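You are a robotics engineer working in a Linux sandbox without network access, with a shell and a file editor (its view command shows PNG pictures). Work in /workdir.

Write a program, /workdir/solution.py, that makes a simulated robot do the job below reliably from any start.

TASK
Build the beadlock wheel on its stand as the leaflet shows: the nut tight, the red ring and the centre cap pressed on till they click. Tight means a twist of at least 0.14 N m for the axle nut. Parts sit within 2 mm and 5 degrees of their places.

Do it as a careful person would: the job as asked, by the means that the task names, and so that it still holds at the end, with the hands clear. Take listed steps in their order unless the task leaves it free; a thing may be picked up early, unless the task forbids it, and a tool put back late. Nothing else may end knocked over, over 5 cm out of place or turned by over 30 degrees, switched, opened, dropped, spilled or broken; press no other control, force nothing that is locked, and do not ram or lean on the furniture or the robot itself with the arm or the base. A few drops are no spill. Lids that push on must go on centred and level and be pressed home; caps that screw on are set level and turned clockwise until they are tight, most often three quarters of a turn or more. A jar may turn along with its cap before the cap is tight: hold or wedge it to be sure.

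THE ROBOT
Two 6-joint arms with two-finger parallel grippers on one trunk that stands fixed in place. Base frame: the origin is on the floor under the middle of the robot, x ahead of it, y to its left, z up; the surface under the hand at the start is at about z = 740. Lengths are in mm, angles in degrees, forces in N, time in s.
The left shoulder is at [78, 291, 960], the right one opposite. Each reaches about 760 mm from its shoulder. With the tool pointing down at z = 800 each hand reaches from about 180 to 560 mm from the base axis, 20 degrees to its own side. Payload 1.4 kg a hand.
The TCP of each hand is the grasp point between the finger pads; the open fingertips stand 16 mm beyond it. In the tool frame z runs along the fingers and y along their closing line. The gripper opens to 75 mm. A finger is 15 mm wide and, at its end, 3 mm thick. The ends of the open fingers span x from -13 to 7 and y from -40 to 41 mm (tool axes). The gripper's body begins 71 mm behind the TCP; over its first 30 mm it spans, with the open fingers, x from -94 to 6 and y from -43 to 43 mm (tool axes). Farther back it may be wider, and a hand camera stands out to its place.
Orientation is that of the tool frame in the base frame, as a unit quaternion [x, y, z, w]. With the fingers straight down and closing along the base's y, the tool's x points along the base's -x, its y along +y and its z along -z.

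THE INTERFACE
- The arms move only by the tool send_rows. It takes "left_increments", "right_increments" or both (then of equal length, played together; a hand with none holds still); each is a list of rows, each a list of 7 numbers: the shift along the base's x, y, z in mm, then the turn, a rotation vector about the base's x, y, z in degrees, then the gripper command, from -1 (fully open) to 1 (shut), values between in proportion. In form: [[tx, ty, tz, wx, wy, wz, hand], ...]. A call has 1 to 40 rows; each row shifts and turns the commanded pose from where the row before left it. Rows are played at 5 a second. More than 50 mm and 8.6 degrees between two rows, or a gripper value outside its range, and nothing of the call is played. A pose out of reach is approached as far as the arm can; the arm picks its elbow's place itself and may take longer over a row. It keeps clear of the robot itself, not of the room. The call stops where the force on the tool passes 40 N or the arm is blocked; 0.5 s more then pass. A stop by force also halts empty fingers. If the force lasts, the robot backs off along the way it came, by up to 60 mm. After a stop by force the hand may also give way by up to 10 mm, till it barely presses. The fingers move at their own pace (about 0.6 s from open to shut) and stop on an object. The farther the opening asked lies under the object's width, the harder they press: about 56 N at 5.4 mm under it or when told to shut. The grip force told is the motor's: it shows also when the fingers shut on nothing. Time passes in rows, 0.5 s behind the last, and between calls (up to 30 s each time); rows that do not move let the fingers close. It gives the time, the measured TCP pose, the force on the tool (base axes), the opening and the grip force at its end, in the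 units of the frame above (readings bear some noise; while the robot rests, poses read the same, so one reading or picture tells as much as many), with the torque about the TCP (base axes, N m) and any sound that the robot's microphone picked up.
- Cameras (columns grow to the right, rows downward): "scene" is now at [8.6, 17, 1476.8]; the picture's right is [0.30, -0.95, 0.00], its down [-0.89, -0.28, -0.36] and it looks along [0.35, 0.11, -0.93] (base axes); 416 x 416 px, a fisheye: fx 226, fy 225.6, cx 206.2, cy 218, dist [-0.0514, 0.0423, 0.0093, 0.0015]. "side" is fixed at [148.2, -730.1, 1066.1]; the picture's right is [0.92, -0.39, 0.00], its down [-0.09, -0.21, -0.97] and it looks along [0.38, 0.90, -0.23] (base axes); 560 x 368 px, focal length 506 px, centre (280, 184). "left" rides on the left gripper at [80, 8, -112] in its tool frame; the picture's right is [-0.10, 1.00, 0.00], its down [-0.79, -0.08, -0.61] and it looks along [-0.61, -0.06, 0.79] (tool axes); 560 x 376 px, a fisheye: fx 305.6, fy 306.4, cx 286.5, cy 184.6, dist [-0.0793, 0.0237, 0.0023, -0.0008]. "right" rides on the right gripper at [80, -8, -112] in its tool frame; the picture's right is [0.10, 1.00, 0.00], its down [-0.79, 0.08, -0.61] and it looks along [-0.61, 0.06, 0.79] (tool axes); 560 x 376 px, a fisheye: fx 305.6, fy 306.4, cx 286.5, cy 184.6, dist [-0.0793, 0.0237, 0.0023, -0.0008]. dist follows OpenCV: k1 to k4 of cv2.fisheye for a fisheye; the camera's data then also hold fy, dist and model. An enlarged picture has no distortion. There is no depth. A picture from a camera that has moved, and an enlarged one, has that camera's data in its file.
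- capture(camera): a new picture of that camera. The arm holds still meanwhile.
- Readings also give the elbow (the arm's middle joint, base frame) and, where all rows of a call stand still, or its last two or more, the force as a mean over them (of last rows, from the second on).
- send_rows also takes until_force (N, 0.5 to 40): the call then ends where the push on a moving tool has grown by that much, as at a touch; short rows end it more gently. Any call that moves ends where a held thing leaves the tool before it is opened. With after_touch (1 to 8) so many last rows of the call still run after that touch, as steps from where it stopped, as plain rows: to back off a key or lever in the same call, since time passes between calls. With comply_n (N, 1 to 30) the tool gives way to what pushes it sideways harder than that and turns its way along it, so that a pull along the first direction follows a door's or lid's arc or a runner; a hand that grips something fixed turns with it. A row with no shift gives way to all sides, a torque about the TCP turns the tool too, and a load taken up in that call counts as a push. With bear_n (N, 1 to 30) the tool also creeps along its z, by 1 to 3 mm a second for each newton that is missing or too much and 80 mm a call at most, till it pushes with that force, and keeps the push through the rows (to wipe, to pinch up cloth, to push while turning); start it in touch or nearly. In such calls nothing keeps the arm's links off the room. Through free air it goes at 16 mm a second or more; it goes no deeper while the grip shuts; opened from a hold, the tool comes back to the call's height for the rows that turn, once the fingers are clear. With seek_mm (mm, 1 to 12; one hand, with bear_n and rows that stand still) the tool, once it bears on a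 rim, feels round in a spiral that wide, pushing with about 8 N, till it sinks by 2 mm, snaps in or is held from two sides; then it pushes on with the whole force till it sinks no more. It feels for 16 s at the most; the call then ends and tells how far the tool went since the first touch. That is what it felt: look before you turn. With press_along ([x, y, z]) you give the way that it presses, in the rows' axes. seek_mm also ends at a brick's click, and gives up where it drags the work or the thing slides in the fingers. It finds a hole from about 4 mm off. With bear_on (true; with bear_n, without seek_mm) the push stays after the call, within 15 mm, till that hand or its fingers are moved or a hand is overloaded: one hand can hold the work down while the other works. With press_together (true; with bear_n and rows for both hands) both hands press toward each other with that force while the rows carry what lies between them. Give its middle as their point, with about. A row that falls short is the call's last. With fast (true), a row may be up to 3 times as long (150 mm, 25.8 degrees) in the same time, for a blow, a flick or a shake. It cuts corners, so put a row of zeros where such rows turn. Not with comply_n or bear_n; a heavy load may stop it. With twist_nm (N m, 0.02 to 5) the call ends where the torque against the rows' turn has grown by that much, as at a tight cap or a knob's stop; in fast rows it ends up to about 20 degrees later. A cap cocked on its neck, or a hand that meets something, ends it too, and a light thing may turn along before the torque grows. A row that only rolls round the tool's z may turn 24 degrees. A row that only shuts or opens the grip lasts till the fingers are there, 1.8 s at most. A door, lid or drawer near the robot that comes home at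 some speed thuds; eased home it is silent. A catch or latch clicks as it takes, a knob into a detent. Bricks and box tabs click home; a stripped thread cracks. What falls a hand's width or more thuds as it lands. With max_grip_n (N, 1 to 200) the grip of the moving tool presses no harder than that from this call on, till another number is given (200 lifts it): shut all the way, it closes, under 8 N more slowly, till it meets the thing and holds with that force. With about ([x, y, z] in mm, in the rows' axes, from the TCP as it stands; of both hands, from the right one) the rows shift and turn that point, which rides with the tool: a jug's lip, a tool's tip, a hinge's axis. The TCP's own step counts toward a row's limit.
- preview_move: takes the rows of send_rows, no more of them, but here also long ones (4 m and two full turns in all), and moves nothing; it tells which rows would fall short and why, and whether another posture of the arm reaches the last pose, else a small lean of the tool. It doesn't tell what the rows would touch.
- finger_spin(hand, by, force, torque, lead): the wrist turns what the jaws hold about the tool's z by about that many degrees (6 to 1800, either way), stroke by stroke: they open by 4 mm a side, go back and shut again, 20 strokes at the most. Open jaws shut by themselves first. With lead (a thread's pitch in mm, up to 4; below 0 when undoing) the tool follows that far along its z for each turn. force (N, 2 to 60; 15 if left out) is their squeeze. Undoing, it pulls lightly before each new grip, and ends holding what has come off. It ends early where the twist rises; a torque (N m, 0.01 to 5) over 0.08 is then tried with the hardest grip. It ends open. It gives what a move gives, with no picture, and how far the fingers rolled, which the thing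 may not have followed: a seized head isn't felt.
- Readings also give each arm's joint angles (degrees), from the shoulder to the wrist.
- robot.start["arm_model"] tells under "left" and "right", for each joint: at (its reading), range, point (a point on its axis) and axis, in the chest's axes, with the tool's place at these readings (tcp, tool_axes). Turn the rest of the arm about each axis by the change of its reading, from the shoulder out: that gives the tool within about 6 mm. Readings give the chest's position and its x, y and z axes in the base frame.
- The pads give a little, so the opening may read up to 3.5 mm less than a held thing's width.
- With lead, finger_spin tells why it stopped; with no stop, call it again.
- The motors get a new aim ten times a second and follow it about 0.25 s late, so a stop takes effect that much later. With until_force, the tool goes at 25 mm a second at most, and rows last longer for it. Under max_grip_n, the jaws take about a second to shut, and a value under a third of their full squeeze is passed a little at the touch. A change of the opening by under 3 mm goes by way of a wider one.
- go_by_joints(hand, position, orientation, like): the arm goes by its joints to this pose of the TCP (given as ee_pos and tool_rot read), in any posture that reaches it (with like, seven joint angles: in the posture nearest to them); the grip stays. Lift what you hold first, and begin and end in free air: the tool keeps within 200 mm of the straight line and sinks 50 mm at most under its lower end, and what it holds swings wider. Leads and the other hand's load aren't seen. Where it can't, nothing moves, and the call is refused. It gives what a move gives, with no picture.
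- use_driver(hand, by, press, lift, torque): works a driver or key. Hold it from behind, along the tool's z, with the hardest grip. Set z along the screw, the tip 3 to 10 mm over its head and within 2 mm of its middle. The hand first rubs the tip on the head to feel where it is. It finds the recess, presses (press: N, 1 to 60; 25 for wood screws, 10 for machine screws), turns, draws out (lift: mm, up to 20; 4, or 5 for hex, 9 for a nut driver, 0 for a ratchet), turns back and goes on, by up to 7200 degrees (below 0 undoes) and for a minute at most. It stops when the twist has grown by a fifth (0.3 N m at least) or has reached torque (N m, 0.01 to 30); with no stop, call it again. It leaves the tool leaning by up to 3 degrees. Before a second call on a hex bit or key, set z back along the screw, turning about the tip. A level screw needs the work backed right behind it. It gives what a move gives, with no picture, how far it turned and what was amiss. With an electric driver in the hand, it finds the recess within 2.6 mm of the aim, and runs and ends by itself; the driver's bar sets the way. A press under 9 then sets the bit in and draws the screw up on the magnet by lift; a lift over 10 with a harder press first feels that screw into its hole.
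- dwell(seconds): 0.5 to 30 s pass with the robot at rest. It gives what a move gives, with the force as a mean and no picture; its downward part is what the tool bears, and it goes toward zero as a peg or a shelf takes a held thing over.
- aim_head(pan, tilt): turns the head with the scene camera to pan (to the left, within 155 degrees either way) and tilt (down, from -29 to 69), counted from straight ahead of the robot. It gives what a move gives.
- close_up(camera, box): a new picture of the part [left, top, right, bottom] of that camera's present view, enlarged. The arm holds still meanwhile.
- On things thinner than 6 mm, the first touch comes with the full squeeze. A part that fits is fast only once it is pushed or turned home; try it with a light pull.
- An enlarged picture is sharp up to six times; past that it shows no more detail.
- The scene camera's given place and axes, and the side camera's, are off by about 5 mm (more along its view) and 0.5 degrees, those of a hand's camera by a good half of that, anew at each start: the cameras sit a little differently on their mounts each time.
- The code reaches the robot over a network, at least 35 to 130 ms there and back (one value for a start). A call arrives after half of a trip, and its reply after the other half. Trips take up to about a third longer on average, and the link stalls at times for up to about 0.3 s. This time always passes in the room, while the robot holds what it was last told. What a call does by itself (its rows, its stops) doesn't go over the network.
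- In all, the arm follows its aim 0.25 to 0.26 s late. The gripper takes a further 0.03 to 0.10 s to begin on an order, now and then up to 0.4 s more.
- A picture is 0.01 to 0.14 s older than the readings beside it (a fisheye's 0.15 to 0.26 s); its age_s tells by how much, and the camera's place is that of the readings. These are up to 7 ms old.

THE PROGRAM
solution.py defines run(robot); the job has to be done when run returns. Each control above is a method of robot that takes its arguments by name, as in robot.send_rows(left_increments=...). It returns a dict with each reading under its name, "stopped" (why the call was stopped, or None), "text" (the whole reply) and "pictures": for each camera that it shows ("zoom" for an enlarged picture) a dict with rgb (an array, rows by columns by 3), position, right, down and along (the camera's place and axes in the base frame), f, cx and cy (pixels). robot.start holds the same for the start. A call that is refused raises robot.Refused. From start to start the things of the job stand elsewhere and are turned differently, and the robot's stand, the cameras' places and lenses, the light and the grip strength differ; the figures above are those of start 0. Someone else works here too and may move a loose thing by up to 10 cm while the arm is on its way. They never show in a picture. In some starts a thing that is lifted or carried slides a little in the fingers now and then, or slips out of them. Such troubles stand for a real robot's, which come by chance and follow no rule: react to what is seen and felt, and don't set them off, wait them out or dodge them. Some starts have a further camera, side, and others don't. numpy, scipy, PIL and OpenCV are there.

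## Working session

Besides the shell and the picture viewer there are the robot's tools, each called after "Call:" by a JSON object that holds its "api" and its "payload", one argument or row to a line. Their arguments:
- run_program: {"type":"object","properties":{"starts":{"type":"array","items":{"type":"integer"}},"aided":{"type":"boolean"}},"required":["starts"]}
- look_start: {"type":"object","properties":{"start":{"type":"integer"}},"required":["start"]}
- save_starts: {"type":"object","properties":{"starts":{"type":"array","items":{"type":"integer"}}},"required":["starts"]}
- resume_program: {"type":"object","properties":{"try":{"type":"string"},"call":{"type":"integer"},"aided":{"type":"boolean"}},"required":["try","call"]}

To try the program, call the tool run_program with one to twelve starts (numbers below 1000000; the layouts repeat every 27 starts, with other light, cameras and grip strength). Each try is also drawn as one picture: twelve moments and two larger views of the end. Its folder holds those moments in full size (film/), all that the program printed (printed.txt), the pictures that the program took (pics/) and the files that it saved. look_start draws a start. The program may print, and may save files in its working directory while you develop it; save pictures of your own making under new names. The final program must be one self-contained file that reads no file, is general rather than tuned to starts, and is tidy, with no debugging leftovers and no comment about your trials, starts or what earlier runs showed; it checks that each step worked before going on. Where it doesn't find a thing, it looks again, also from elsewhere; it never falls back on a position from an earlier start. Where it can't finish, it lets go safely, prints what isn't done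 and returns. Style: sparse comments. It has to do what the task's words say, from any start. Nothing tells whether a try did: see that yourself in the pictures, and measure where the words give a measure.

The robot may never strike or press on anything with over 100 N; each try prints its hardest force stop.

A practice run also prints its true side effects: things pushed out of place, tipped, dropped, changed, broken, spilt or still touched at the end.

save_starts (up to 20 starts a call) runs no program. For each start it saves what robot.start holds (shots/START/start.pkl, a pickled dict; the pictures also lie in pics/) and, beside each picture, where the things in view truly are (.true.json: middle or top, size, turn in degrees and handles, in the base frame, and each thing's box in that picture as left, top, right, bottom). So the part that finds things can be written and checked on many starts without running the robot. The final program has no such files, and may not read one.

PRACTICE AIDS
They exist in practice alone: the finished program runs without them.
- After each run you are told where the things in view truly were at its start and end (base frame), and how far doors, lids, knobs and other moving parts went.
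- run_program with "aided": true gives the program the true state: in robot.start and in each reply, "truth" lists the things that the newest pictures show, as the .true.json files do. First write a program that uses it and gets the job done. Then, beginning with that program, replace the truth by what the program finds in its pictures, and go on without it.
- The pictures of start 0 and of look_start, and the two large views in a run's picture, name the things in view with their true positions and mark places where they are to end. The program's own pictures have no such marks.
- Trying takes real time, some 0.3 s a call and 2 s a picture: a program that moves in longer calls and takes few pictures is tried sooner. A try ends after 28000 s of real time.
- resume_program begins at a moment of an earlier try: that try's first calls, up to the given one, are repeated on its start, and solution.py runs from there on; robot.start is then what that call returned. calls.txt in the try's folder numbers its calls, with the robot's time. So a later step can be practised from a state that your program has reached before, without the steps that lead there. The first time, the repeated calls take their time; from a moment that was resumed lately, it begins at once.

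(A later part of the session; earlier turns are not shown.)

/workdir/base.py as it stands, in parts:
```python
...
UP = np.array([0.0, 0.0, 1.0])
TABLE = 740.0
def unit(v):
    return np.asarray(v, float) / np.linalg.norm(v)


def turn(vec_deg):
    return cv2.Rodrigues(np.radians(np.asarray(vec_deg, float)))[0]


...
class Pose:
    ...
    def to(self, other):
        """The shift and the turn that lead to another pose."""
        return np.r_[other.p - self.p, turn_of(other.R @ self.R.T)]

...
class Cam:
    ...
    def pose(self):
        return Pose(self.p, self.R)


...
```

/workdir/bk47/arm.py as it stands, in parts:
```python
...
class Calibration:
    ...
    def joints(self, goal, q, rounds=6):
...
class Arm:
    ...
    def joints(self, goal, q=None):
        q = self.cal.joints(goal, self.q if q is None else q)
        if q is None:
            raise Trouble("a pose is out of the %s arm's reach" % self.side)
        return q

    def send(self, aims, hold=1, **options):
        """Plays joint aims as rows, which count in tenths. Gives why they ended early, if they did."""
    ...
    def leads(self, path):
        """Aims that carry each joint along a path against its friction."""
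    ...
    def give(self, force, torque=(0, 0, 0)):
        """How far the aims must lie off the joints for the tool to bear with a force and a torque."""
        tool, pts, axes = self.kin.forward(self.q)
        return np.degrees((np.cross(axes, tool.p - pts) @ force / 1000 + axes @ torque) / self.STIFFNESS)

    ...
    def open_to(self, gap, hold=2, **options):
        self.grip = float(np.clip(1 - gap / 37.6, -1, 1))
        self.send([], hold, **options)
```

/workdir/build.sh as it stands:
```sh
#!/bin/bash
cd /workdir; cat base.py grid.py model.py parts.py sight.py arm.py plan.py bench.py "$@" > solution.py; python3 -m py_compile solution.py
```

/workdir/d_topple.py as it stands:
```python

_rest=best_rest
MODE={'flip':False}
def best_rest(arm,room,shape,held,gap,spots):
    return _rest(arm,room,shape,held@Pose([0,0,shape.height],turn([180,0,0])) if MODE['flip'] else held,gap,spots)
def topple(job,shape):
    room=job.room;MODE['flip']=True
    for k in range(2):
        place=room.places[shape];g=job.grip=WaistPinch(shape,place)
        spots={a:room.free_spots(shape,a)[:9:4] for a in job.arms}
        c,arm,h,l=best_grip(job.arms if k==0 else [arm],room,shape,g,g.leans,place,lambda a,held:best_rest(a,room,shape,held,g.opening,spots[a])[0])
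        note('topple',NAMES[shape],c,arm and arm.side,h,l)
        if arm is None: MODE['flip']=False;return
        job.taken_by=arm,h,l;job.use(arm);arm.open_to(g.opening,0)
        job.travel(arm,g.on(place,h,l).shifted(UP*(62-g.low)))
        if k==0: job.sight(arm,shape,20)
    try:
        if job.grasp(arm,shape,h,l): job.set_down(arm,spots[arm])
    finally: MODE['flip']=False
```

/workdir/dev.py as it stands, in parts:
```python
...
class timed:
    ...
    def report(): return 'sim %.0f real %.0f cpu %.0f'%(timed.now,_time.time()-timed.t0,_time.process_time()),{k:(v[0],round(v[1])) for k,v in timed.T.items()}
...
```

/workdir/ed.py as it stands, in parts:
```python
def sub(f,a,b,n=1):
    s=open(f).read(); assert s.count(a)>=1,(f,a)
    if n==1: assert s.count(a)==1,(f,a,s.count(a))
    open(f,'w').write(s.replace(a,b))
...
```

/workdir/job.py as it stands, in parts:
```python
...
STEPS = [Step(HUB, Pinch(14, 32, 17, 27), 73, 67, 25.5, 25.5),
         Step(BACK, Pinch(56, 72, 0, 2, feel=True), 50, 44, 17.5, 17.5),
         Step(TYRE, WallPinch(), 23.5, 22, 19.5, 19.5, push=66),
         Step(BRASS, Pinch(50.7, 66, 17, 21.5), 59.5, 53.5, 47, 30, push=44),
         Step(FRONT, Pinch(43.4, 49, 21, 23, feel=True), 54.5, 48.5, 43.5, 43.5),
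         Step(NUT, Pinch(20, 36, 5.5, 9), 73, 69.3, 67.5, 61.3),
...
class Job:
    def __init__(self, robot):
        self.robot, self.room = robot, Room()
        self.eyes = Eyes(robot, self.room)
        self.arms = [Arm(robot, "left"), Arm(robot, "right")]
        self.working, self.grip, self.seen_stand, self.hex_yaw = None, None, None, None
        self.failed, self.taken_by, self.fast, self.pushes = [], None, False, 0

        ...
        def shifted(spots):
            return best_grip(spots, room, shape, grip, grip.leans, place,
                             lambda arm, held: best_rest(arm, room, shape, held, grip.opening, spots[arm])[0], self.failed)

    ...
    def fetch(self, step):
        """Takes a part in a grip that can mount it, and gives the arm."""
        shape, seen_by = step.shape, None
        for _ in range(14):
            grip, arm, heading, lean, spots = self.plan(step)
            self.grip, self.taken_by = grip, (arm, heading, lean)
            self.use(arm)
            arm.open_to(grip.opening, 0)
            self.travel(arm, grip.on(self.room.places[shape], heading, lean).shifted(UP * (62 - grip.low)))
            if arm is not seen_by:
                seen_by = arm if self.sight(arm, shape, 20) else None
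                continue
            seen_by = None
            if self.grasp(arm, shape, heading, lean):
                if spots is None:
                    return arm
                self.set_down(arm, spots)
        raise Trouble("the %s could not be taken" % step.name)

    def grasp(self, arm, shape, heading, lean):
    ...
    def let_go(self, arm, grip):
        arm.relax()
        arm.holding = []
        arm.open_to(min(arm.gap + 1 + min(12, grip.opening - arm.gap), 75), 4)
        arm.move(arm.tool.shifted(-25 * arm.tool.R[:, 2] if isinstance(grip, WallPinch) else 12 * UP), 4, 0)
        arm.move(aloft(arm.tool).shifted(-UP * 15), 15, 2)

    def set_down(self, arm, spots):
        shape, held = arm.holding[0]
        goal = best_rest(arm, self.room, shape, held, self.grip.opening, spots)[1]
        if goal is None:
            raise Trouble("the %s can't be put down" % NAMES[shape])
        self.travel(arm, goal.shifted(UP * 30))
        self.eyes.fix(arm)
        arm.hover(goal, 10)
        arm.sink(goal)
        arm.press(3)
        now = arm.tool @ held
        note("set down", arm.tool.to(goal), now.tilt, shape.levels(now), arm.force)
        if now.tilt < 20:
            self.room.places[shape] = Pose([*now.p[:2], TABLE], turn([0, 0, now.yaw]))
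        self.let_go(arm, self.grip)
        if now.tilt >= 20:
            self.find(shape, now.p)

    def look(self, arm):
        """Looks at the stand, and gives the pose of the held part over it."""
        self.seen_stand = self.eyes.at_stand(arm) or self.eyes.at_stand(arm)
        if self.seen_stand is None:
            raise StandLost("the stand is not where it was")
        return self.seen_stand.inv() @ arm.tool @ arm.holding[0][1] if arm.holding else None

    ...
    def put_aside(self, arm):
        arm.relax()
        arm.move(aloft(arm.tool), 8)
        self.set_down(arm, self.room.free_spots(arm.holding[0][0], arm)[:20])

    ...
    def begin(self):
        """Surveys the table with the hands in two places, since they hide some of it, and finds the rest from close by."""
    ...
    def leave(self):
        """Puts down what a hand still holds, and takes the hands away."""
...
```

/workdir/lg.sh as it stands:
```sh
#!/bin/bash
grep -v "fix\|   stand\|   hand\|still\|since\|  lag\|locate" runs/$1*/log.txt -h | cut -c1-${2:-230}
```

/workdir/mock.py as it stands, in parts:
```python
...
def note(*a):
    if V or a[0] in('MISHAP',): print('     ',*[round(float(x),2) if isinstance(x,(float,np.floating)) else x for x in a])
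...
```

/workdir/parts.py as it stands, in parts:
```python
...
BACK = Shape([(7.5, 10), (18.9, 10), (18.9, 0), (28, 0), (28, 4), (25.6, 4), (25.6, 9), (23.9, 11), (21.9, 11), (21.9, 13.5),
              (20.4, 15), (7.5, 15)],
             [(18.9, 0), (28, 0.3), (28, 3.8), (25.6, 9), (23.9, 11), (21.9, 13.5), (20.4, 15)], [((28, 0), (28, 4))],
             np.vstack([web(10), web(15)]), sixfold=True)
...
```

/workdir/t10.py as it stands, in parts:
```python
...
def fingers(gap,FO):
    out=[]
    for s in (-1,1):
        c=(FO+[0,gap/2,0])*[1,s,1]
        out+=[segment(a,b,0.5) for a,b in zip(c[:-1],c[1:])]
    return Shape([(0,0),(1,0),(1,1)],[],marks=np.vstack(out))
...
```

```bash
cd /workdir && cat ed.py && python3 - <<'E'
from ed import *
sub('job.py','''        if now.tilt < 20:
            self.room.places[shape] = Pose([*now.p[:2], TABLE], turn([0, 0, now.yaw]))
        self.let_go(arm, self.grip)
''','''        if now.tilt < 20:
            self.room.places[shape] = Pose([*now.p[:2], TABLE], turn([0, 0, now.yaw]))
        elif now.tilt > 55 and shape is BACK:
            self.lean_over(arm, shape, now)
        self.let_go(arm, self.grip)
''',1)
sub('job.py','''    def look(self, arm):
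''','''    def lean_over(self, arm, shape, pose):
        """Leans a disc that stands on its edge past its balance, letting it swivel between lightly shut fingers."""
        way, tool = -unit(pose.R[:, 2] * [1, 1, 0]), arm.tool
        tilts = np.radians(np.linspace(pose.tilt, 45, 8))
        arc = shape.radius * (np.outer(np.cos(tilts), way) + np.outer(np.sin(tilts), UP))
        path, push = [arm.joints(tool.shifted(point - arc[0])) for point in arc[1:]], arm.give(-UP * 2)
        arm.holding = []
        arm.open_to(0, 5, max_grip_n=4)
        arm.send([aim + push for aim in arm.leads(path)], 2)
        note("leaned", tool.to(arm.tool), arc[-1] - arc[0], arm.gap, arm.force)

    def look(self, arm):
''',1)
sub('job.py','''min(12, grip.opening - arm.gap), 75), 4)''','''min(12, grip.opening - arm.gap), 75), 4, max_grip_n=200)''',1)
sub('job.py','''                if spots is None:
                    return arm
                self.set_down(arm, spots)
''','''                if spots is None:
                    return arm
                self.shifts += 1
                self.set_down(arm, spots)
''',1)
sub('job.py','''            self.grip, self.taken_by = grip, (arm, heading, lean)
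''','''            if spots is not None and self.shifts > 5:
                break
            self.grip, self.taken_by = grip, (arm, heading, lean)
''',1)
sub('job.py','''self.failed, self.taken_by, self.fast, self.pushes = [], None, False, 0''','''self.failed, self.taken_by, self.fast, self.pushes, self.shifts = [], None, False, 0, 0''',2)
E
grep -n "max_grip_n" job.py; cat mock.py | head -80; ./lg.sh 050_start219 170 | sed -n 1,90p
```

```text
def sub(f,a,b,n=1):
    s=open(f).read(); assert s.count(a)>=1,(f,a)
    if n==1: assert s.count(a)==1,(f,a,s.count(a))
    open(f,'w').write(s.replace(a,b))
def between(f,a,b,new):
    s=open(f).read();i=s.index(a);j=s.index(b,i) if b else len(s)
    open(f,'w').write(s[:i]+new+s[j:])
213:        arm.open_to(min(arm.gap + 1 + min(12, grip.opening - arm.gap), 75), 4, max_grip_n=200)
244:        arm.open_to(0, 5, max_grip_n=4)
443:        arm.open_to(0, 5, max_grip_n=squeeze)
537:            arm.open_to(max(step.grip.opening, arm.gap), max_grip_n=200)
"""Offline stand-in: ideal arms, ideal eyes, crude parts. Checks logic, reach and clearance. usage: mock.py mode layouts..."""
from util import *
from devdata import LAY
import traceback
exec(open('job.py').read())
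V=os.environ.get('V')
def note(*a):
    if V or a[0] in('MISHAP',): print('     ',*[round(float(x),2) if isinstance(x,(float,np.floating)) else x for x in a])
import util;util.note=note
class timed:
    def __new__(c,r): return r
    report=staticmethod(lambda:'')
Arm.LAG=Arm.LAG*0;Arm.STIFFNESS=Arm.STIFFNESS*300
ST={s.shape:s for s in STEPS}
class World:
    class Refused(Exception): pass
    def __init__(w,s,mode,rng):
        w.start=pickle.load(open(f'shots/{s}/start.pkl','rb'));w.parts={};w.rng=rng;w.mode=mode
        off=rng.normal(0,6,3)*[1,1,0]
        for k,(x,y,a) in LAY[s].items():
            P=Pose(np.array([x,y,TABLE])+off,turn([0,0,a+90*(k=='STAND')]))
            if k=='STAND': w.stand=P
            else: w.parts[globals()[k]]=P
        w.on=[];w.held={};w.kin={};w.q={};w.cmd={};w.gap={};w.rows=0;w.calls=0;w.pics=0;w.heard=None;w.snapped=set();w.nut=67.5;w.worst={};w.moved=set()
        for sd in('left','right'):
            w.kin[sd]=Kinematics(w.start['arm_model'][sd],np.array(w.start['chest position']));w.q[sd]=np.array(w.start[sd+'_joint angles'])[[0,1,3,4,5,6]];w.gap[sd]=75.
            w.cmd[sd]=Pose(w.start[sd+'_ee_pos'],Rot.from_quat(w.start[sd+'_tool_rot']).as_matrix())
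    def tool(w,sd): return w.kin[sd].forward(w.q[sd])[0]
    def reply(w,stopped=None):
        r=dict(stopped=stopped,time=w.rows/5+w.calls*.6,text='')
        for sd in w.q:
            T=w.tool(sd);tw=0.06+max(0,61.4-w.nut)*.6*(w.held.get(sd,(0,))[0] is NUT)
            r.update({sd+'_ee_pos':T.p.tolist(),sd+'_tool_rot':Rot.from_matrix(T.R).as_quat().tolist(),sd+'_finger_gap':w.gap[sd],sd+'_contact_force':[0,0,0],sd+'_torque':[0,0,tw],sd+'_joint angles':np.insert(w.q[sd],2,0).tolist()})
        if w.heard: r['heard']=w.heard;w.heard=None
        return r
    def go_by_joints(w,hand,**k): w.cmd[hand]=w.tool(hand);return w.reply()
    def drop(w,sd,scatter=0):
        sh,_=w.held.pop(sd);P=w.parts[sh];L=w.stand.local(P.p)
        if np.hypot(*L[:2])<3 and L[2]<ST[sh].mouth+(30 if scatter else 0):
            z=w.nut if sh is NUT else ST[sh].seat
            if 'stuck' in w.mode and sh not in w.moved and sh is not NUT and sh is not HUB: z=ST[sh].seat+4 if ST[sh].push is not None else ST[sh].mouth;w.moved.add(sh);w.snapped.discard(sh)
            w.parts[sh]=Pose(w.stand.at([0,0,z]),turn([0,0,P.yaw]))
            if sh not in w.on: w.on.append(sh)
        else:
            if not scatter and L[2]>3: print('   LET FALL',NAMES[sh],L)
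            w.parts[sh]=Pose([*P.p[:2],TABLE],turn([0,0,P.yaw]))
            if scatter: w.shove(sh,scatter)
            if sh in w.on: w.on.remove(sh)
    def shove(w,sh,d):
        P=w.parts[sh]
        for i in range(500):
            a=w.rng.uniform(0,360);p=P.p+turn([0,0,a])@[d*w.rng.uniform(.7,1)+i*.3,0,0];L=w.stand.local(p)
            if -200<L[0]<135 and np.abs(L[:2]).max()>62+sh.radius+10 and all(np.linalg.norm((p-o.p)[:2])>k.radius+sh.radius+20 for k,o in w.parts.items() if k is not sh): break
        w.parts[sh]=Pose(p,turn([0,0,a]));note('MISHAP' if 'tell' in w.mode else 'shove',NAMES[sh],P.p,p,w.stand.local(p))
    def send_rows(w,fast=False,max_grip_n=None,**k):
        (key,rows),=k.items();sd=key.split('_')[0];w.calls+=1;assert 0<len(rows)<=40
        for r in rows:
            w.rows+=1;r=np.array(r);m=3 if fast else 1
            if np.linalg.norm(r[:3])>50*m or np.linalg.norm(r[3:6])>8.6*m or abs(r[6])>1: raise w.Refused('row %s'%r)
            w.cmd[sd]=w.cmd[sd].plus(r[:6]);q=w.kin[sd].inverse(w.cmd[sd],w.q[sd])
            if q is None: print('   SHORT',sd,w.cmd[sd].p,w.q[sd])
            else: w.q[sd]=q
            T=w.tool(sd);want=(1-r[6])*37.6
            if sd in w.held:
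                sh,rel=w.held[sd];P=T@rel
                if sh is NUT and sh in w.on: w.nut+=((P.yaw-w.parts[sh].yaw+180)%360-180)/360;P=Pose(w.stand.at([0,0,w.nut]),P.R)
                w.parts[sh]=P;L=w.stand.local(P.p)
                if sh in(RING,CAP) and np.hypot(*L[:2])<2 and L[2]<ST[sh].seat+3 and sh not in w.snapped and 'stuck' not in w.mode: w.snapped.add(sh);w.heard='snap'
                if want>w.gap[sd]+1: w.drop(sd)
                elif 'slip' in w.mode and L[2]>30 and sh not in w.on and w.rng.random()<.004: w.drop(sd,25);w.gap[sd]=0;return w.reply('the held thing left the tool')
            if sd not in w.held:
                for sh,P in w.parts.items():
                    L=P.local(T.p);wd=ST[sh].grip.width-1;pad=P.local(T.at([0,0,13]))
                    if want<wd<w.gap[sd] and (sh not in w.on or sh is w.on[-1]) and (np.hypot(*pad[:2])<16 and pad[2]<sh.height+6 if sh is not TYRE else 25<np.hypot(*L[:2])<60 and L[2]<45): w.held[sd]=(sh,T.inv()@P);want=wd;break
                    if sh in w.on and np.hypot(*pad[:2])<16 and pad[2]<sh.height+8 and ST[sh].push is not None and abs(w.gap[sd]-ST[sh].push)<1:
                        w.parts[sh]=Pose(w.stand.at([0,0,ST[sh].seat]),P.R)
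                        if sh in(RING,CAP) and sh not in w.snapped: w.snapped.add(sh);w.heard='snap'
                    if 'move' in w.mode and sh not in w.moved and sh not in w.on and np.linalg.norm(L[:2])<60 and L[2]>100 and sh is w.target: w.moved.add(sh);w.shove(sh,100)
                w.gap[sd]=want
            f,b=(T.at(p) for p in hand_points(w.gap[sd]));b=b[:-3];hp=np.vstack([f,b]);ds={'plate':off_plate(hp).min(),'table':b[:,2].min()-TABLE,'stand':np.max(np.abs(w.stand.local(hp))-[55,62,12],axis=1).min()}
survey -0.25 [469.44  62.62 740.  ] 0.06 0.57
    [ 362.1  -167.45  740.  ] 0.82
    [326.16 -72.7  740.  ] 0.69
    [514.4  239.73 740.  ] 0.55
    [539.64 -69.28 740.  ] 0.65
    [362.36 212.34 740.  ] 0.55
    [466.5  -75.42 740.  ] 0.71
    [359.95  69.44 740.  ] 0.78
    [316.43 -23.35 740.  ] 0.54
fingers [0.03 2.14 0.91] 0.89
anchor [ 7.63 -8.75 -1.04  1.61 -2.47 -1.19] [ 5.49 -4.7   0.  ] 0.35 0.59
fingers [ 3.55 -0.56 -2.45] 0.88
anchor [ 0.19 -0.57 -2.06  0.76 -0.81 -1.19] [ 0.03  0.38 -0.  ] 0.08 0.51
anchor [ 0.21 -0.72 -2.09  0.77 -0.82 -1.19] [0.05 0.2  0.  ] 0.07 0.5
anchor [ 0.2  -0.76 -1.81  0.74 -0.77 -1.2 ] [0.07 0.19 0.  ] 0.04 0.51
===== hub ('sim 32 real 59 cpu 11', {'aim_head': (2, 2), 'capture': (2, 2), 'close_up': (26, 26), 'send_rows': (7, 14)})
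topple hub 65.88 right 112.57 50
topple hub 65.85 right 118.93 50
above [-2.04  1.61  0.91 -0.02  0.25  0.26] 2.72
above [-0.41 -0.31 -0.04 -0.2  -0.29  0.04] 0.52
down [ 0.46 -0.06 -0.79 -0.23 -0.26  0.06] [ 0.7 -0.1  0.4]
gap 13.4 14 [-0.62  0.56 -0.98 -0.26 -0.18  0.21] [-1.5 -0.5 -1.2]
   grip [-0.47  0.36  0.    0.15  0.23 -0.49] 0.5
set down [-1.34 -2.29 -1.89 -0.82  0.37  0.23] 84.8 (np.float64(738.9119625779015), np.float64(761.0480411398953)) [-0.7 -0.7  4.5]
fallen [384.97 -20.82 740.  ] [(array([368.88, -13.64, 747.65]), 95, 0.71)]
   close [368.98 -13.65 747.65] 97.55 0.71
=== toppled 97.55 ('sim 93 real 137 cpu 28', {'aim_head': (2, 2), 'capture': (2, 2), 'close_up': (39, 44), 'send_rows': (29, 54)})
plan 9.67 left [-40.03  45.  ] 97.55
   rival 96.21 0.59 0.59
plan 9.65 left [-39.88  45.  ] 96.22
above [ 1.13  1.32  1.26 -0.02 -0.25  0.64] 2.17
down [ 2.65 -1.36  1.77 -0.47 -0.53  0.18] [-0.8  0.7  2.7]
gap 14.9 14 [ 2.29 -1.43  1.44 -0.39 -0.49  0.25] [-0.1 -0.8 -0.4]
   grip [ 1.12 -1.01  0.19 -1.88  0.78 -0.48] 0.63
set down [-0.14 -0.94  0.5  -0.09 -0.48 -0.21] 10.33 (np.float64(739.4217823790704), np.float64(777.5742250349183)) [-0.4 -0.2  4. ]
plan 2.9 left [-50.48  20.  ] 0.0
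   rival 1.37 0.47 0.46
plan 2.9 left [-49.76  20.  ] 0.0
above [-1.95 -0.75 -1.46 -0.24  0.18 -0.08] 2.52
above [-0.05 -0.85  0.15  0.2   0.05 -0.08] 0.83
down [-1.14 -0.63  0.41  0.08  0.16 -0.18] [0.6 0.4 1.9]
gap 13.4 14 [-2.12 -1.19  0.11  0.21  0.13 -0.35] [ 1.1 -0.9 -0.1]
   grip [ 0.1  -0.17  0.    0.63 -0.27  0.94] 0.53
 rehearse [ 1.02 -1.01 -0.06] 0.33
 rehearse [0.62 0.21 1.36] 0.26
 try [-0.08  0.3  67.2 ] 0.04 [0.2 0.3 1.7] 
 deeper [-0.21  0.43 65.42] 0.05 [ 0.3 -0.3  2. ] 
lowered [-0.7 -0.1  1.6]
pressed [ 0.51 -0.27 26.58] 1.63 [-0.5  0.   6.9]
on stack [[25.08]
 [ 0.66]]
placed [-0.38  0.12 25.08] 0.07 0.63 0.66
===== back rim half ('sim 214 real 283 cpu 58', {'aim_head': (2, 2), 'capture': (2, 2), 'close_up': (64, 76), 'send_rows': (71, 132)})
topple back rim half 60.24 right 25.71 45
topple back rim half 60.2 right 25.72 45
above [ 0.38  1.48 -0.68  0.31  0.17  0.01] 2.08
down [ 1.64  1.26  0.36  0.31 -0.44  0.25] [-3.3 -3.   2.6]
gap 54.3 56 [ 1.39  1.37 -0.18  0.29 -0.32  0.2 ] [ 1.1  0.2 -0.3]
   grip [ 1.1   0.01  0.   -0.   -0.01  0.2 ] 0.47
set down [-0.96  0.42  0.1   0.81  0.32  0.34] 94.13 (np.float64(740.6465958938985), np.float64(796.7892524043573)) [-0.8 -2.8 10.9]
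fallen [318.    18.96 740.  ] [(array([329.79, -15.49, 745.97]), 180, 0.56)]
   close [328.84 -16.2  748.25] 178.74 0.56
=== toppled 180.0 ('sim 275 real 350 cpu 75', {'aim_head': (2, 2), 'capture': (2, 2), 'close_up': (75, 90), 'send_rows': (94, 168)})
plan 59.88 right [61.56 50.  ] 180.0
   rival 179.34 0.56 0.56
plan 59.84 right [61.54 50.  ] 180.0
above [ 0.57  2.09  3.57  0.53 -0.75 -0.2 ] 3.82
above [ 1.04  2.25  1.6  -0.03 -0.18 -0.14] 2.53
above [-0.13 -0.81 -0.79 -0.11  0.29 -0.2 ] 1.53
down [ 0.12 -0.9   0.36 -0.11  0.05 -0.1 ] [-1.1 -1.8  3.2]
gap 54.6 56 [-0.39 -0.83  0.   -0.15  0.17 -0.08] [0.1 0.4 0.8]
   grip [-0.34 -0.24  0.    0.21 -0.23  0.  ] 0.64
set down [-1.33 -1.64  0.93  0.53  0.86 -0.01] 85.8 (np.float64(738.9178159375198), np.float64(795.0603749115352)) [ 0.2 -0.8  5.3]
fallen [323.53   7.04 740.  ] [(array([297.28,  52.16, 745.64]), 179, 0.59)]
   close [297.13  51.73 746.58] 179.71 0.53
plan 58.4 right [71.01 50.  ] 180.0
   rival 159.92 0.25 0.55
plan 58.4 right [70.96 50.  ] 180.0
above [ 1.4   0.52  0.7  -0.04 -0.25 -0.34] 1.33
down [ 1.31  0.04  0.16  0.1  -0.34 -0.35] [-0.8 -1.9  0.5]
gap 54.5 56 [ 0.94 -0.02 -0.29 -0.01 -0.27 -0.44] [-0.3 -0.8 -0.2]
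   grip [ 0.2   1.13  0.01  0.37 -0.1  -0.  ] 0.61
set down [-1.19 -0.37  1.23  0.42  0.31  0.17] 85.5 (np.float64(738.6700784511041), np.float64(794.811269729379)) [-0.2  0.   5.8]
fallen [323.4    5.79 740.  ] [(array([326.67,  66.57, 744.25]), 179, 0.55)]
   close [325.95  65.17 746.65] 179.73 0.54
plan 57.78 right [53.94 50.  ] 180.0
   rival 179.43 0.55 0.55
plan 57.61 right [53.9 50. ] 180.0
above [ 1.85  0.53  0.85  0.26 -0.4  -0.5 ] 1.94
down [-0.01 -0.59 -0.23 -0.17 -0.03 -0.16] [-1.1 -1.9  2. ]
```

```bash
cd /workdir && cat > d_t3.py <<'E'

def run(robot):
    job=Job(timed(robot));job.begin()
    step=STEPS[1]
    for k in range(2):
        topple(job,step.shape)
        note('=== toppled',job.room.places[step.shape].tilt,timed.report())
        if job.room.places[step.shape].tilt>90: break
    job.shifts=3
    try:
        arm=job.fetch(step)
        job.put_aside(arm)
    except Trouble as e: note('MISHAP',repr(e))
    note('=== end',job.shifts,timed.report())
    job.leave()
E
./build.sh dev.py job.py d_topple.py d_t3.py
```

```text
(no output)
```

Call:
{"api": "run_program", "payload": {
  "starts": [219,223,216],
  "aided": true
}}

```text
start 219: the program ran to its end; ended at 205 s after 122 calls; force stops 0; side effects: none; picture: runs/051_start219/film.png
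truly, at the start (base frame, mm): hexagon hub middle [313.0, -21.0, 758.0], turned 0.0 degrees; back rim half middle [535.0, -67.0, 748.0], turned -177.0 degrees; brass weight ring middle [462.0, -73.0, 753.0], turned -90.0 degrees; crawler tyre middle [511.0, 242.0, 762.0], turned -9.0 degrees; front rim half middle [359.0, 215.0, 753.0], turned -47.0 degrees; axle nut middle [322.0, -71.0, 748.0], turned -4.0 degrees; beadlock ring middle [358.0, -165.0, 743.0], turned -108.0 degrees; centre cap middle [356.0, 72.0, 745.0], turned 86.0 degrees; brown mailer left front ear middle [323.0, -473.0, 741.0], turned to -0.0 degrees (shut 90.0, open 0.0); brown mailer front wall middle [322.0, -580.0, 741.0], turned to 0.0 degrees (shut 90.0, open 0.0); brown mailer left outer wall middle [402.0, -463.0, 741.0], turned to -0.0 degrees (shut 90.0, open 0.0); brown mailer left wall top middle [402.0, -430.0, 741.0], turned to -0.0 degrees (shut 90.0, open 0.0); brown mailer left inner wall middle [402.0, -399.0, 741.0], turned to -0.0 degrees (shut 90.0, open 0.0); brown mailer middle [402.0, -580.0, 741.0], turned -90.0 degrees; brown mailer left back ear middle [481.0, -473.0, 741.0], turned to 0.0 degrees (shut 90.0, open 0.0); printed bumper middle [420.0, -285.0, 749.0], turned -6.0 degrees
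truly, at the end (base frame, mm): hexagon hub middle [313.0, -21.0, 758.0], turned 0.0 degrees; back rim half middle [314.0, 141.0, 748.0], turned -99.0 degrees; brass weight ring middle [462.0, -73.0, 753.0], turned -90.0 degrees; crawler tyre middle [511.0, 242.0, 762.0], turned -9.0 degrees; front rim half middle [359.0, 215.0, 753.0], turned -47.0 degrees; axle nut middle [322.0, -71.0, 748.0], turned -4.0 degrees; beadlock ring middle [358.0, -165.0, 743.0], turned -108.0 degrees; centre cap middle [356.0, 72.0, 745.0], turned 86.0 degrees; door lever middle [139.0, 472.0, 1021.0], turned to -0.0 degrees (shut 0.0, open 40.0); brown mailer left front ear middle [323.0, -473.0, 741.0], turned to -0.0 degrees (shut 90.0, open 0.0); printed bumper middle [420.0, -285.0, 749.0], turned -6.0 degrees; brown mailer left inner wall middle [402.0, -399.0, 741.0], turned to -0.0 degrees (shut 90.0, open 0.0); brown mailer left wall top middle [402.0, -430.0, 741.0], turned to -0.0 degrees (shut 90.0, open 0.0); brown mailer left outer wall middle [402.0, -463.0, 741.0], turned to -0.0 degrees (shut 90.0, open 0.0); brown mailer front wall middle [322.0, -580.0, 741.0], turned to 0.0 degrees (shut 90.0, open 0.0); door middle [-150.0, 472.0, 999.0], turned to 0.0 degrees (shut 0.0, open 100.0)
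truly, parts that move: brown mailer left front ear turns from 90 (shut) to 0 (open) degrees: -0 at the start, -0 to -0 on the way, -0 at the end; brown mailer front wall turns from 90 (shut) to 0 (open) degrees: 0 at the start, 0 to 0 on the way, 0 at the end; brown mailer left outer wall turns from 90 (shut) to 0 (open) degrees: -0 at the start, -0 to -0 on the way, -0 at the end; brown mailer left wall top turns from 90 (shut) to 0 (open) degrees: -0 at the start, -0 to -0 on the way, -0 at the end; brown mailer left inner wall turns from 90 (shut) to 0 (open) degrees: -0 at the start, -0 to -0 on the way, -0 at the end; brown mailer left back ear turns from 90 (shut) to 0 (open) degrees: 0 at the start, 0 to 0 on the way, 0 at the end; door lever turns from 0 (shut) to 40 (open) degrees: -0 at the start, -0 to -0 on the way, -0 at the end; door turns from 0 (shut) to 100 (open) degrees: 0 at the start, 0 to 0 on the way, 0 at the end

start 223: the program ran to its end; ended at 260 s after 136 calls; force stops 0; side effects: none; picture: runs/051_start223/film.png
truly, at the start (base frame, mm): hexagon hub middle [485.0, -81.0, 758.0], turned -61.0 degrees; back rim half middle [301.0, 45.0, 748.0], turned 126.0 degrees; brass weight ring middle [394.0, 136.0, 753.0], turned -19.0 degrees; crawler tyre middle [645.0, 83.0, 762.0], turned -133.0 degrees; front rim half middle [251.0, -89.0, 753.0], turned 172.0 degrees; axle nut middle [569.0, 198.0, 748.0], turned 88.0 degrees; beadlock ring middle [586.0, -56.0, 743.0], turned 58.0 degrees; centre cap middle [368.0, -158.0, 745.0], turned 112.0 degrees; printed bumper middle [202.0, -180.0, 749.0], turned -51.0 degrees; wheel stand middle [481.0, 35.0, 776.0], turned -135.0 degrees; brown mailer left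 inner wall middle [108.0, -248.0, 741.0], turned to -0.0 degrees (shut 90.0, open 0.0); brown mailer left lid wing middle [163.0, -420.0, 741.0], turned to 0.0 degrees (shut 90.0, open 0.0)
truly, at the end (base frame, mm): hexagon hub middle [485.0, -81.0, 758.0], turned -61.0 degrees; back rim half middle [480.0, 247.0, 748.0], turned -45.0 degrees; brass weight ring middle [394.0, 136.0, 753.0], turned -19.0 degrees; crawler tyre middle [645.0, 83.0, 762.0], turned -133.0 degrees; front rim half middle [251.0, -89.0, 753.0], turned 172.0 degrees; axle nut middle [569.0, 198.0, 748.0], turned 88.0 degrees; beadlock ring middle [586.0, -56.0, 743.0], turned 58.0 degrees; centre cap middle [368.0, -158.0, 745.0], turned 112.0 degrees; brown mailer left lid wing middle [163.0, -420.0, 741.0], turned to 0.0 degrees (shut 90.0, open 0.0); brown mailer left inner wall middle [108.0, -248.0, 741.0], turned to -0.0 degrees (shut 90.0, open 0.0); printed bumper middle [202.0, -180.0, 749.0], turned -51.0 degrees; brown mailer lid middle [93.0, -489.0, 741.0], turned to -0.0 degrees (shut 90.0, open 0.0); brown mailer back wall middle [37.0, -433.0, 741.0], turned to -0.0 degrees (shut 90.0, open 0.0); brown mailer tuck flap middle [146.0, -542.0, 741.0], turned to -0.0 degrees (shut 90.0, open 0.0); brown mailer middle [-20.0, -376.0, 741.0], turned -135.0 degrees; mailer leaflet middle [275.0, -671.0, 873.0], turned -135.0 degrees
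truly, parts that move: brown mailer left inner wall turns from 90 (shut) to 0 (open) degrees: -0 at the start, -0 to -0 on the way, -0 at the end; brown mailer left lid wing turns from 90 (shut) to 0 (open) degrees: 0 at the start, 0 to 0 on the way, 0 at the end; door lever turns from 0 (shut) to 40 (open) degrees: -0 at the start, -0 to -0 on the way, -0 at the end; door turns from 0 (shut) to 100 (open) degrees: 0 at the start, 0 to 0 on the way, 0 at the end; brown mailer lid turns from 90 (shut) to 0 (open) degrees: -0 at the start, -0 to -0 on the way, -0 at the end; brown mailer tuck flap turns from 90 (shut) to 0 (open) degrees: -0 at the start, -0 to -0 on the way, -0 at the end; brown mailer front wall turns from 90 (shut) to 0 (open) degrees: 0 at the start, 0 to 0 on the way, 0 at the end; brown mailer back wall turns from 90 (shut) to 0 (open) degrees: -0 at the start, -0 to -0 on the way, -0 at the end

start 216: the program ran to its end; ended at 267 s after 160 calls; force stops 0; side effects: none; picture: runs/051_start216/film.png
truly, at the start (base frame, mm): hexagon hub middle [577.0, 215.0, 758.0], turned 100.0 degrees; back rim half middle [510.0, 150.0, 748.0], turned -101.0 degrees; brass weight ring middle [410.0, 81.0, 753.0], turned 33.0 degrees; crawler tyre middle [723.0, 42.0, 762.0], turned -104.0 degrees; front rim half middle [501.0, -196.0, 753.0], turned -152.0 degrees; axle nut middle [395.0, -25.0, 748.0], turned 106.0 degrees; beadlock ring middle [260.0, -74.0, 743.0], turned -88.0 degrees; centre cap middle [365.0, -95.0, 745.0], turned 129.0 degrees; printed bumper middle [237.0, -216.0, 749.0], turned -51.0 degrees; brown mailer left inner wall middle [144.0, -283.0, 741.0], turned to -0.0 degrees (shut 90.0, open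 0.0); wheel stand middle [516.0, 0.0, 776.0], turned -135.0 degrees; brown mailer left wall top middle [122.0, -306.0, 741.0], turned to -0.0 degrees (shut 90.0, open 0.0); brown mailer left back ear middle [147.0, -392.0, 741.0], turned to 0.0 degrees (shut 90.0, open 0.0); brown mailer left outer wall middle [99.0, -328.0, 741.0], turned to -0.0 degrees (shut 90.0, open 0.0); wheel leaflet middle [684.0, -274.0, 873.0], turned -134.0 degrees; brown mailer left lid wing middle [198.0, -455.0, 741.0], turned to 0.0 degrees (shut 90.0, open 0.0)
truly, at the end (base frame, mm): hexagon hub middle [577.0, 215.0, 758.0], turned 100.0 degrees; back rim half middle [482.0, 176.0, 748.0], turned -160.0 degrees; brass weight ring middle [410.0, 81.0, 753.0], turned 33.0 degrees; crawler tyre middle [723.0, 42.0, 762.0], turned -104.0 degrees; front rim half middle [501.0, -196.0, 753.0], turned -152.0 degrees; axle nut middle [395.0, -25.0, 748.0], turned 106.0 degrees; beadlock ring middle [260.0, -74.0, 743.0], turned -88.0 degrees; centre cap middle [365.0, -95.0, 745.0], turned 129.0 degrees; brown mailer left inner wall middle [144.0, -283.0, 741.0], turned to -0.0 degrees (shut 90.0, open 0.0); printed bumper middle [237.0, -216.0, 749.0], turned -51.0 degrees; brown mailer left back ear middle [147.0, -392.0, 741.0], turned to 0.0 degrees (shut 90.0, open 0.0); brown mailer left lid wing middle [198.0, -455.0, 741.0], turned to 0.0 degrees (shut 90.0, open 0.0); brown mailer back wall middle [73.0, -469.0, 741.0], turned to -0.0 degrees (shut 90.0, open 0.0); brown mailer middle [16.0, -412.0, 741.0], turned -135.0 degrees; brown mailer lid middle [128.0, -524.0, 741.0], turned to -0.0 degrees (shut 90.0, open 0.0); brown mailer front wall middle [-41.0, -355.0, 741.0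], turned to 0.0 degrees (shut 90.0, open 0.0)
truly, parts that move: brown mailer left inner wall turns from 90 (shut) to 0 (open) degrees: -0 at the start, -0 to -0 on the way, -0 at the end; brown mailer left wall top turns from 90 (shut) to 0 (open) degrees: -0 at the start, -0 to -0 on the way, -0 at the end; brown mailer left back ear turns from 90 (shut) to 0 (open) degrees: 0 at the start, 0 to 0 on the way, 0 at the end; brown mailer left outer wall turns from 90 (shut) to 0 (open) degrees: -0 at the start, -0 to -0 on the way, -0 at the end; brown mailer left lid wing turns from 90 (shut) to 0 (open) degrees: 0 at the start, 0 to 0 on the way, 0 at the end; brown mailer back wall turns from 90 (shut) to 0 (open) degrees: -0 at the start, -0 to -0 on the way, -0 at the end; brown mailer lid turns from 90 (shut) to 0 (open) degrees: -0 at the start, -0 to -0 on the way, -0 at the end; door lever turns from 0 (shut) to 40 (open) degrees: -0 at the start, -0 to -0 on the way, -0 at the end
```

```bash
cd /workdir && for s in 219 223 216; do echo == $s; ./lg.sh 051_start$s 170 | grep -E "toppled|set down|leaned|close|plan|end|MISHAP|HEARD"; done
```

```text
== 219
=== toppled 0.0 ('sim 77 real 94 cpu 26', {'aim_head': (2, 1), 'capture': (2, 2), 'close_up': (36, 32), 'send_rows': (19, 23)})
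set down [-1.18  1.94  0.32  0.48  0.   -0.15] 89.55 (np.float64(739.5670253141753), np.float64(795.5965172370995)) [ 0.  -1.1  5.1]
leaned [  3.75  19.73 -11.35   0.37   0.42   0.11] [ 7.25 18.19 -8.2 ] 55.4 [-0.3 -0.8  1.8]
   close [333.54 157.7  747.51] 0.28 0.61
=== toppled 0.0 ('sim 138 real 158 cpu 48', {'aim_head': (2, 1), 'capture': (2, 2), 'close_up': (47, 44), 'send_rows': (41, 51)})
plan 8.52 left [47.55 20.  ] 0.0
plan 8.51 left [47.58 20.  ] 0.0
set down [ 1.67 -0.81 -0.28 -0.43 -0.24  0.11] 0.49 (np.float64(740.0357148236114), np.float64(755.4531355053031)) [-1.   0.2  5.9]
=== end 3 ('sim 198 real 205 cpu 59', {'aim_head': (2, 1), 'capture': (2, 2), 'close_up': (55, 53), 'send_rows': (60, 77)})
== 223
set down [ 0.07  0.47  0.94 -0.67 -0.41  0.41] 99.24 (np.float64(740.7286474792014), np.float64(796.6441050557081)) [2.  0.5 5. ]
leaned [11.09 -6.04 -3.03  1.05  0.87  0.87] [ 17.51 -16.84  -7.84] 54.9 [-4.6  4.4 11.7]
   close [366.26 -39.25 747.45] 179.52 0.52
=== toppled 180.0 ('sim 121 real 152 cpu 55', {'aim_head': (2, 1), 'capture': (2, 2), 'close_up': (37, 38), 'send_rows': (30, 45)})
plan 55.65 left [-17.92  50.  ] 180.0
plan 55.64 left [-18.06  50.  ] 180.0
set down [ 1.93  0.43  0.7  -0.67 -0.36  0.42] 85.68 (np.float64(739.1764300158467), np.float64(795.3186482099607)) [-1.6 -1.2  4.5]
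leaned [ -3.36  18.03 -13.03   0.84   1.03  -0.04] [-0.87 17.67 -8.12] 55.3 [-4.4 -2.6  3.3]
   close [475.23 272.05 747.29] 0.14 0.65
plan 6.11 left [-3.85 20.  ] 0.0
plan 6.11 left [-3.85 20.  ] 0.0
set down [ 0.63  0.08  0.76 -0.08 -0.28  0.2 ] 0.3 (np.float64(739.0729256267679), np.float64(754.3224773036327)) [ 1.1 -0.7  5.8]
=== end 4 ('sim 254 real 270 cpu 92', {'aim_head': (2, 1), 'capture': (2, 2), 'close_up': (56, 60), 'send_rows': (73, 101)})
== 216
set down [-0.92 -0.74  0.75 -0.93  0.1   0.3 ] 99.07 (np.float64(740.8713842677995), np.float64(796.8019181480296)) [ 0.  -0.5  5.9]
leaned [  3.01 -10.91  -2.93   1.14  -1.     0.99] [ -3.   -24.03  -7.85] 55.1 [-1.4  5.4 11. ]
   close [491.7  196.58 746.5 ] 179.9 0.57
=== toppled 180.0 ('sim 136 real 166 cpu 53', {'aim_head': (2, 1), 'capture': (2, 2), 'close_up': (50, 47), 'send_rows': (39, 49)})
plan 55.78 left [-73.49  50.  ] 180.0
plan 55.77 left [-73.52  50.  ] 180.0
set down [ 0.86  0.67 -0.26  0.01 -0.29 -0.08] 84.94 (np.float64(740.2722762110949), np.float64(796.4067992360422)) [0.1 0.8 4.8]
leaned [ 0.91 15.14 -4.4  -0.19  0.18 -0.1 ] [ 2.36 17.17 -8.09] 55.6 [-5.  -2.8  5.2]
   close [481.44 203.73 747.6 ] 0.41 0.68
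plan 9.0 left [-12.88  30.  ] 0.0
plan 8.99 left [-12.91  30.  ] 0.0
set down [ 0.47  1.41 -0.12  0.29  0.23  0.09] 0.37 (np.float64(739.9725289092922), np.float64(755.2850871120733)) [0.3 0.3 6.9]
=== end 4 ('sim 261 real 277 cpu 83', {'aim_head': (2, 1), 'capture': (2, 2), 'close_up': (72, 72), 'send_rows': (81, 104)})
```

```bash
cd /workdir && mkdir -p bk51 && cp base.py grid.py model.py parts.py sight.py arm.py plan.py bench.py job.py bk51/ && ./build.sh dev.py job.py && timeout 300 python3 mock.py plain 17 | tail -5
```

```text
The wheel is built.
17 8 nut 60.28 2 rows 1775 calls 281 pics 81 {} 10s
```

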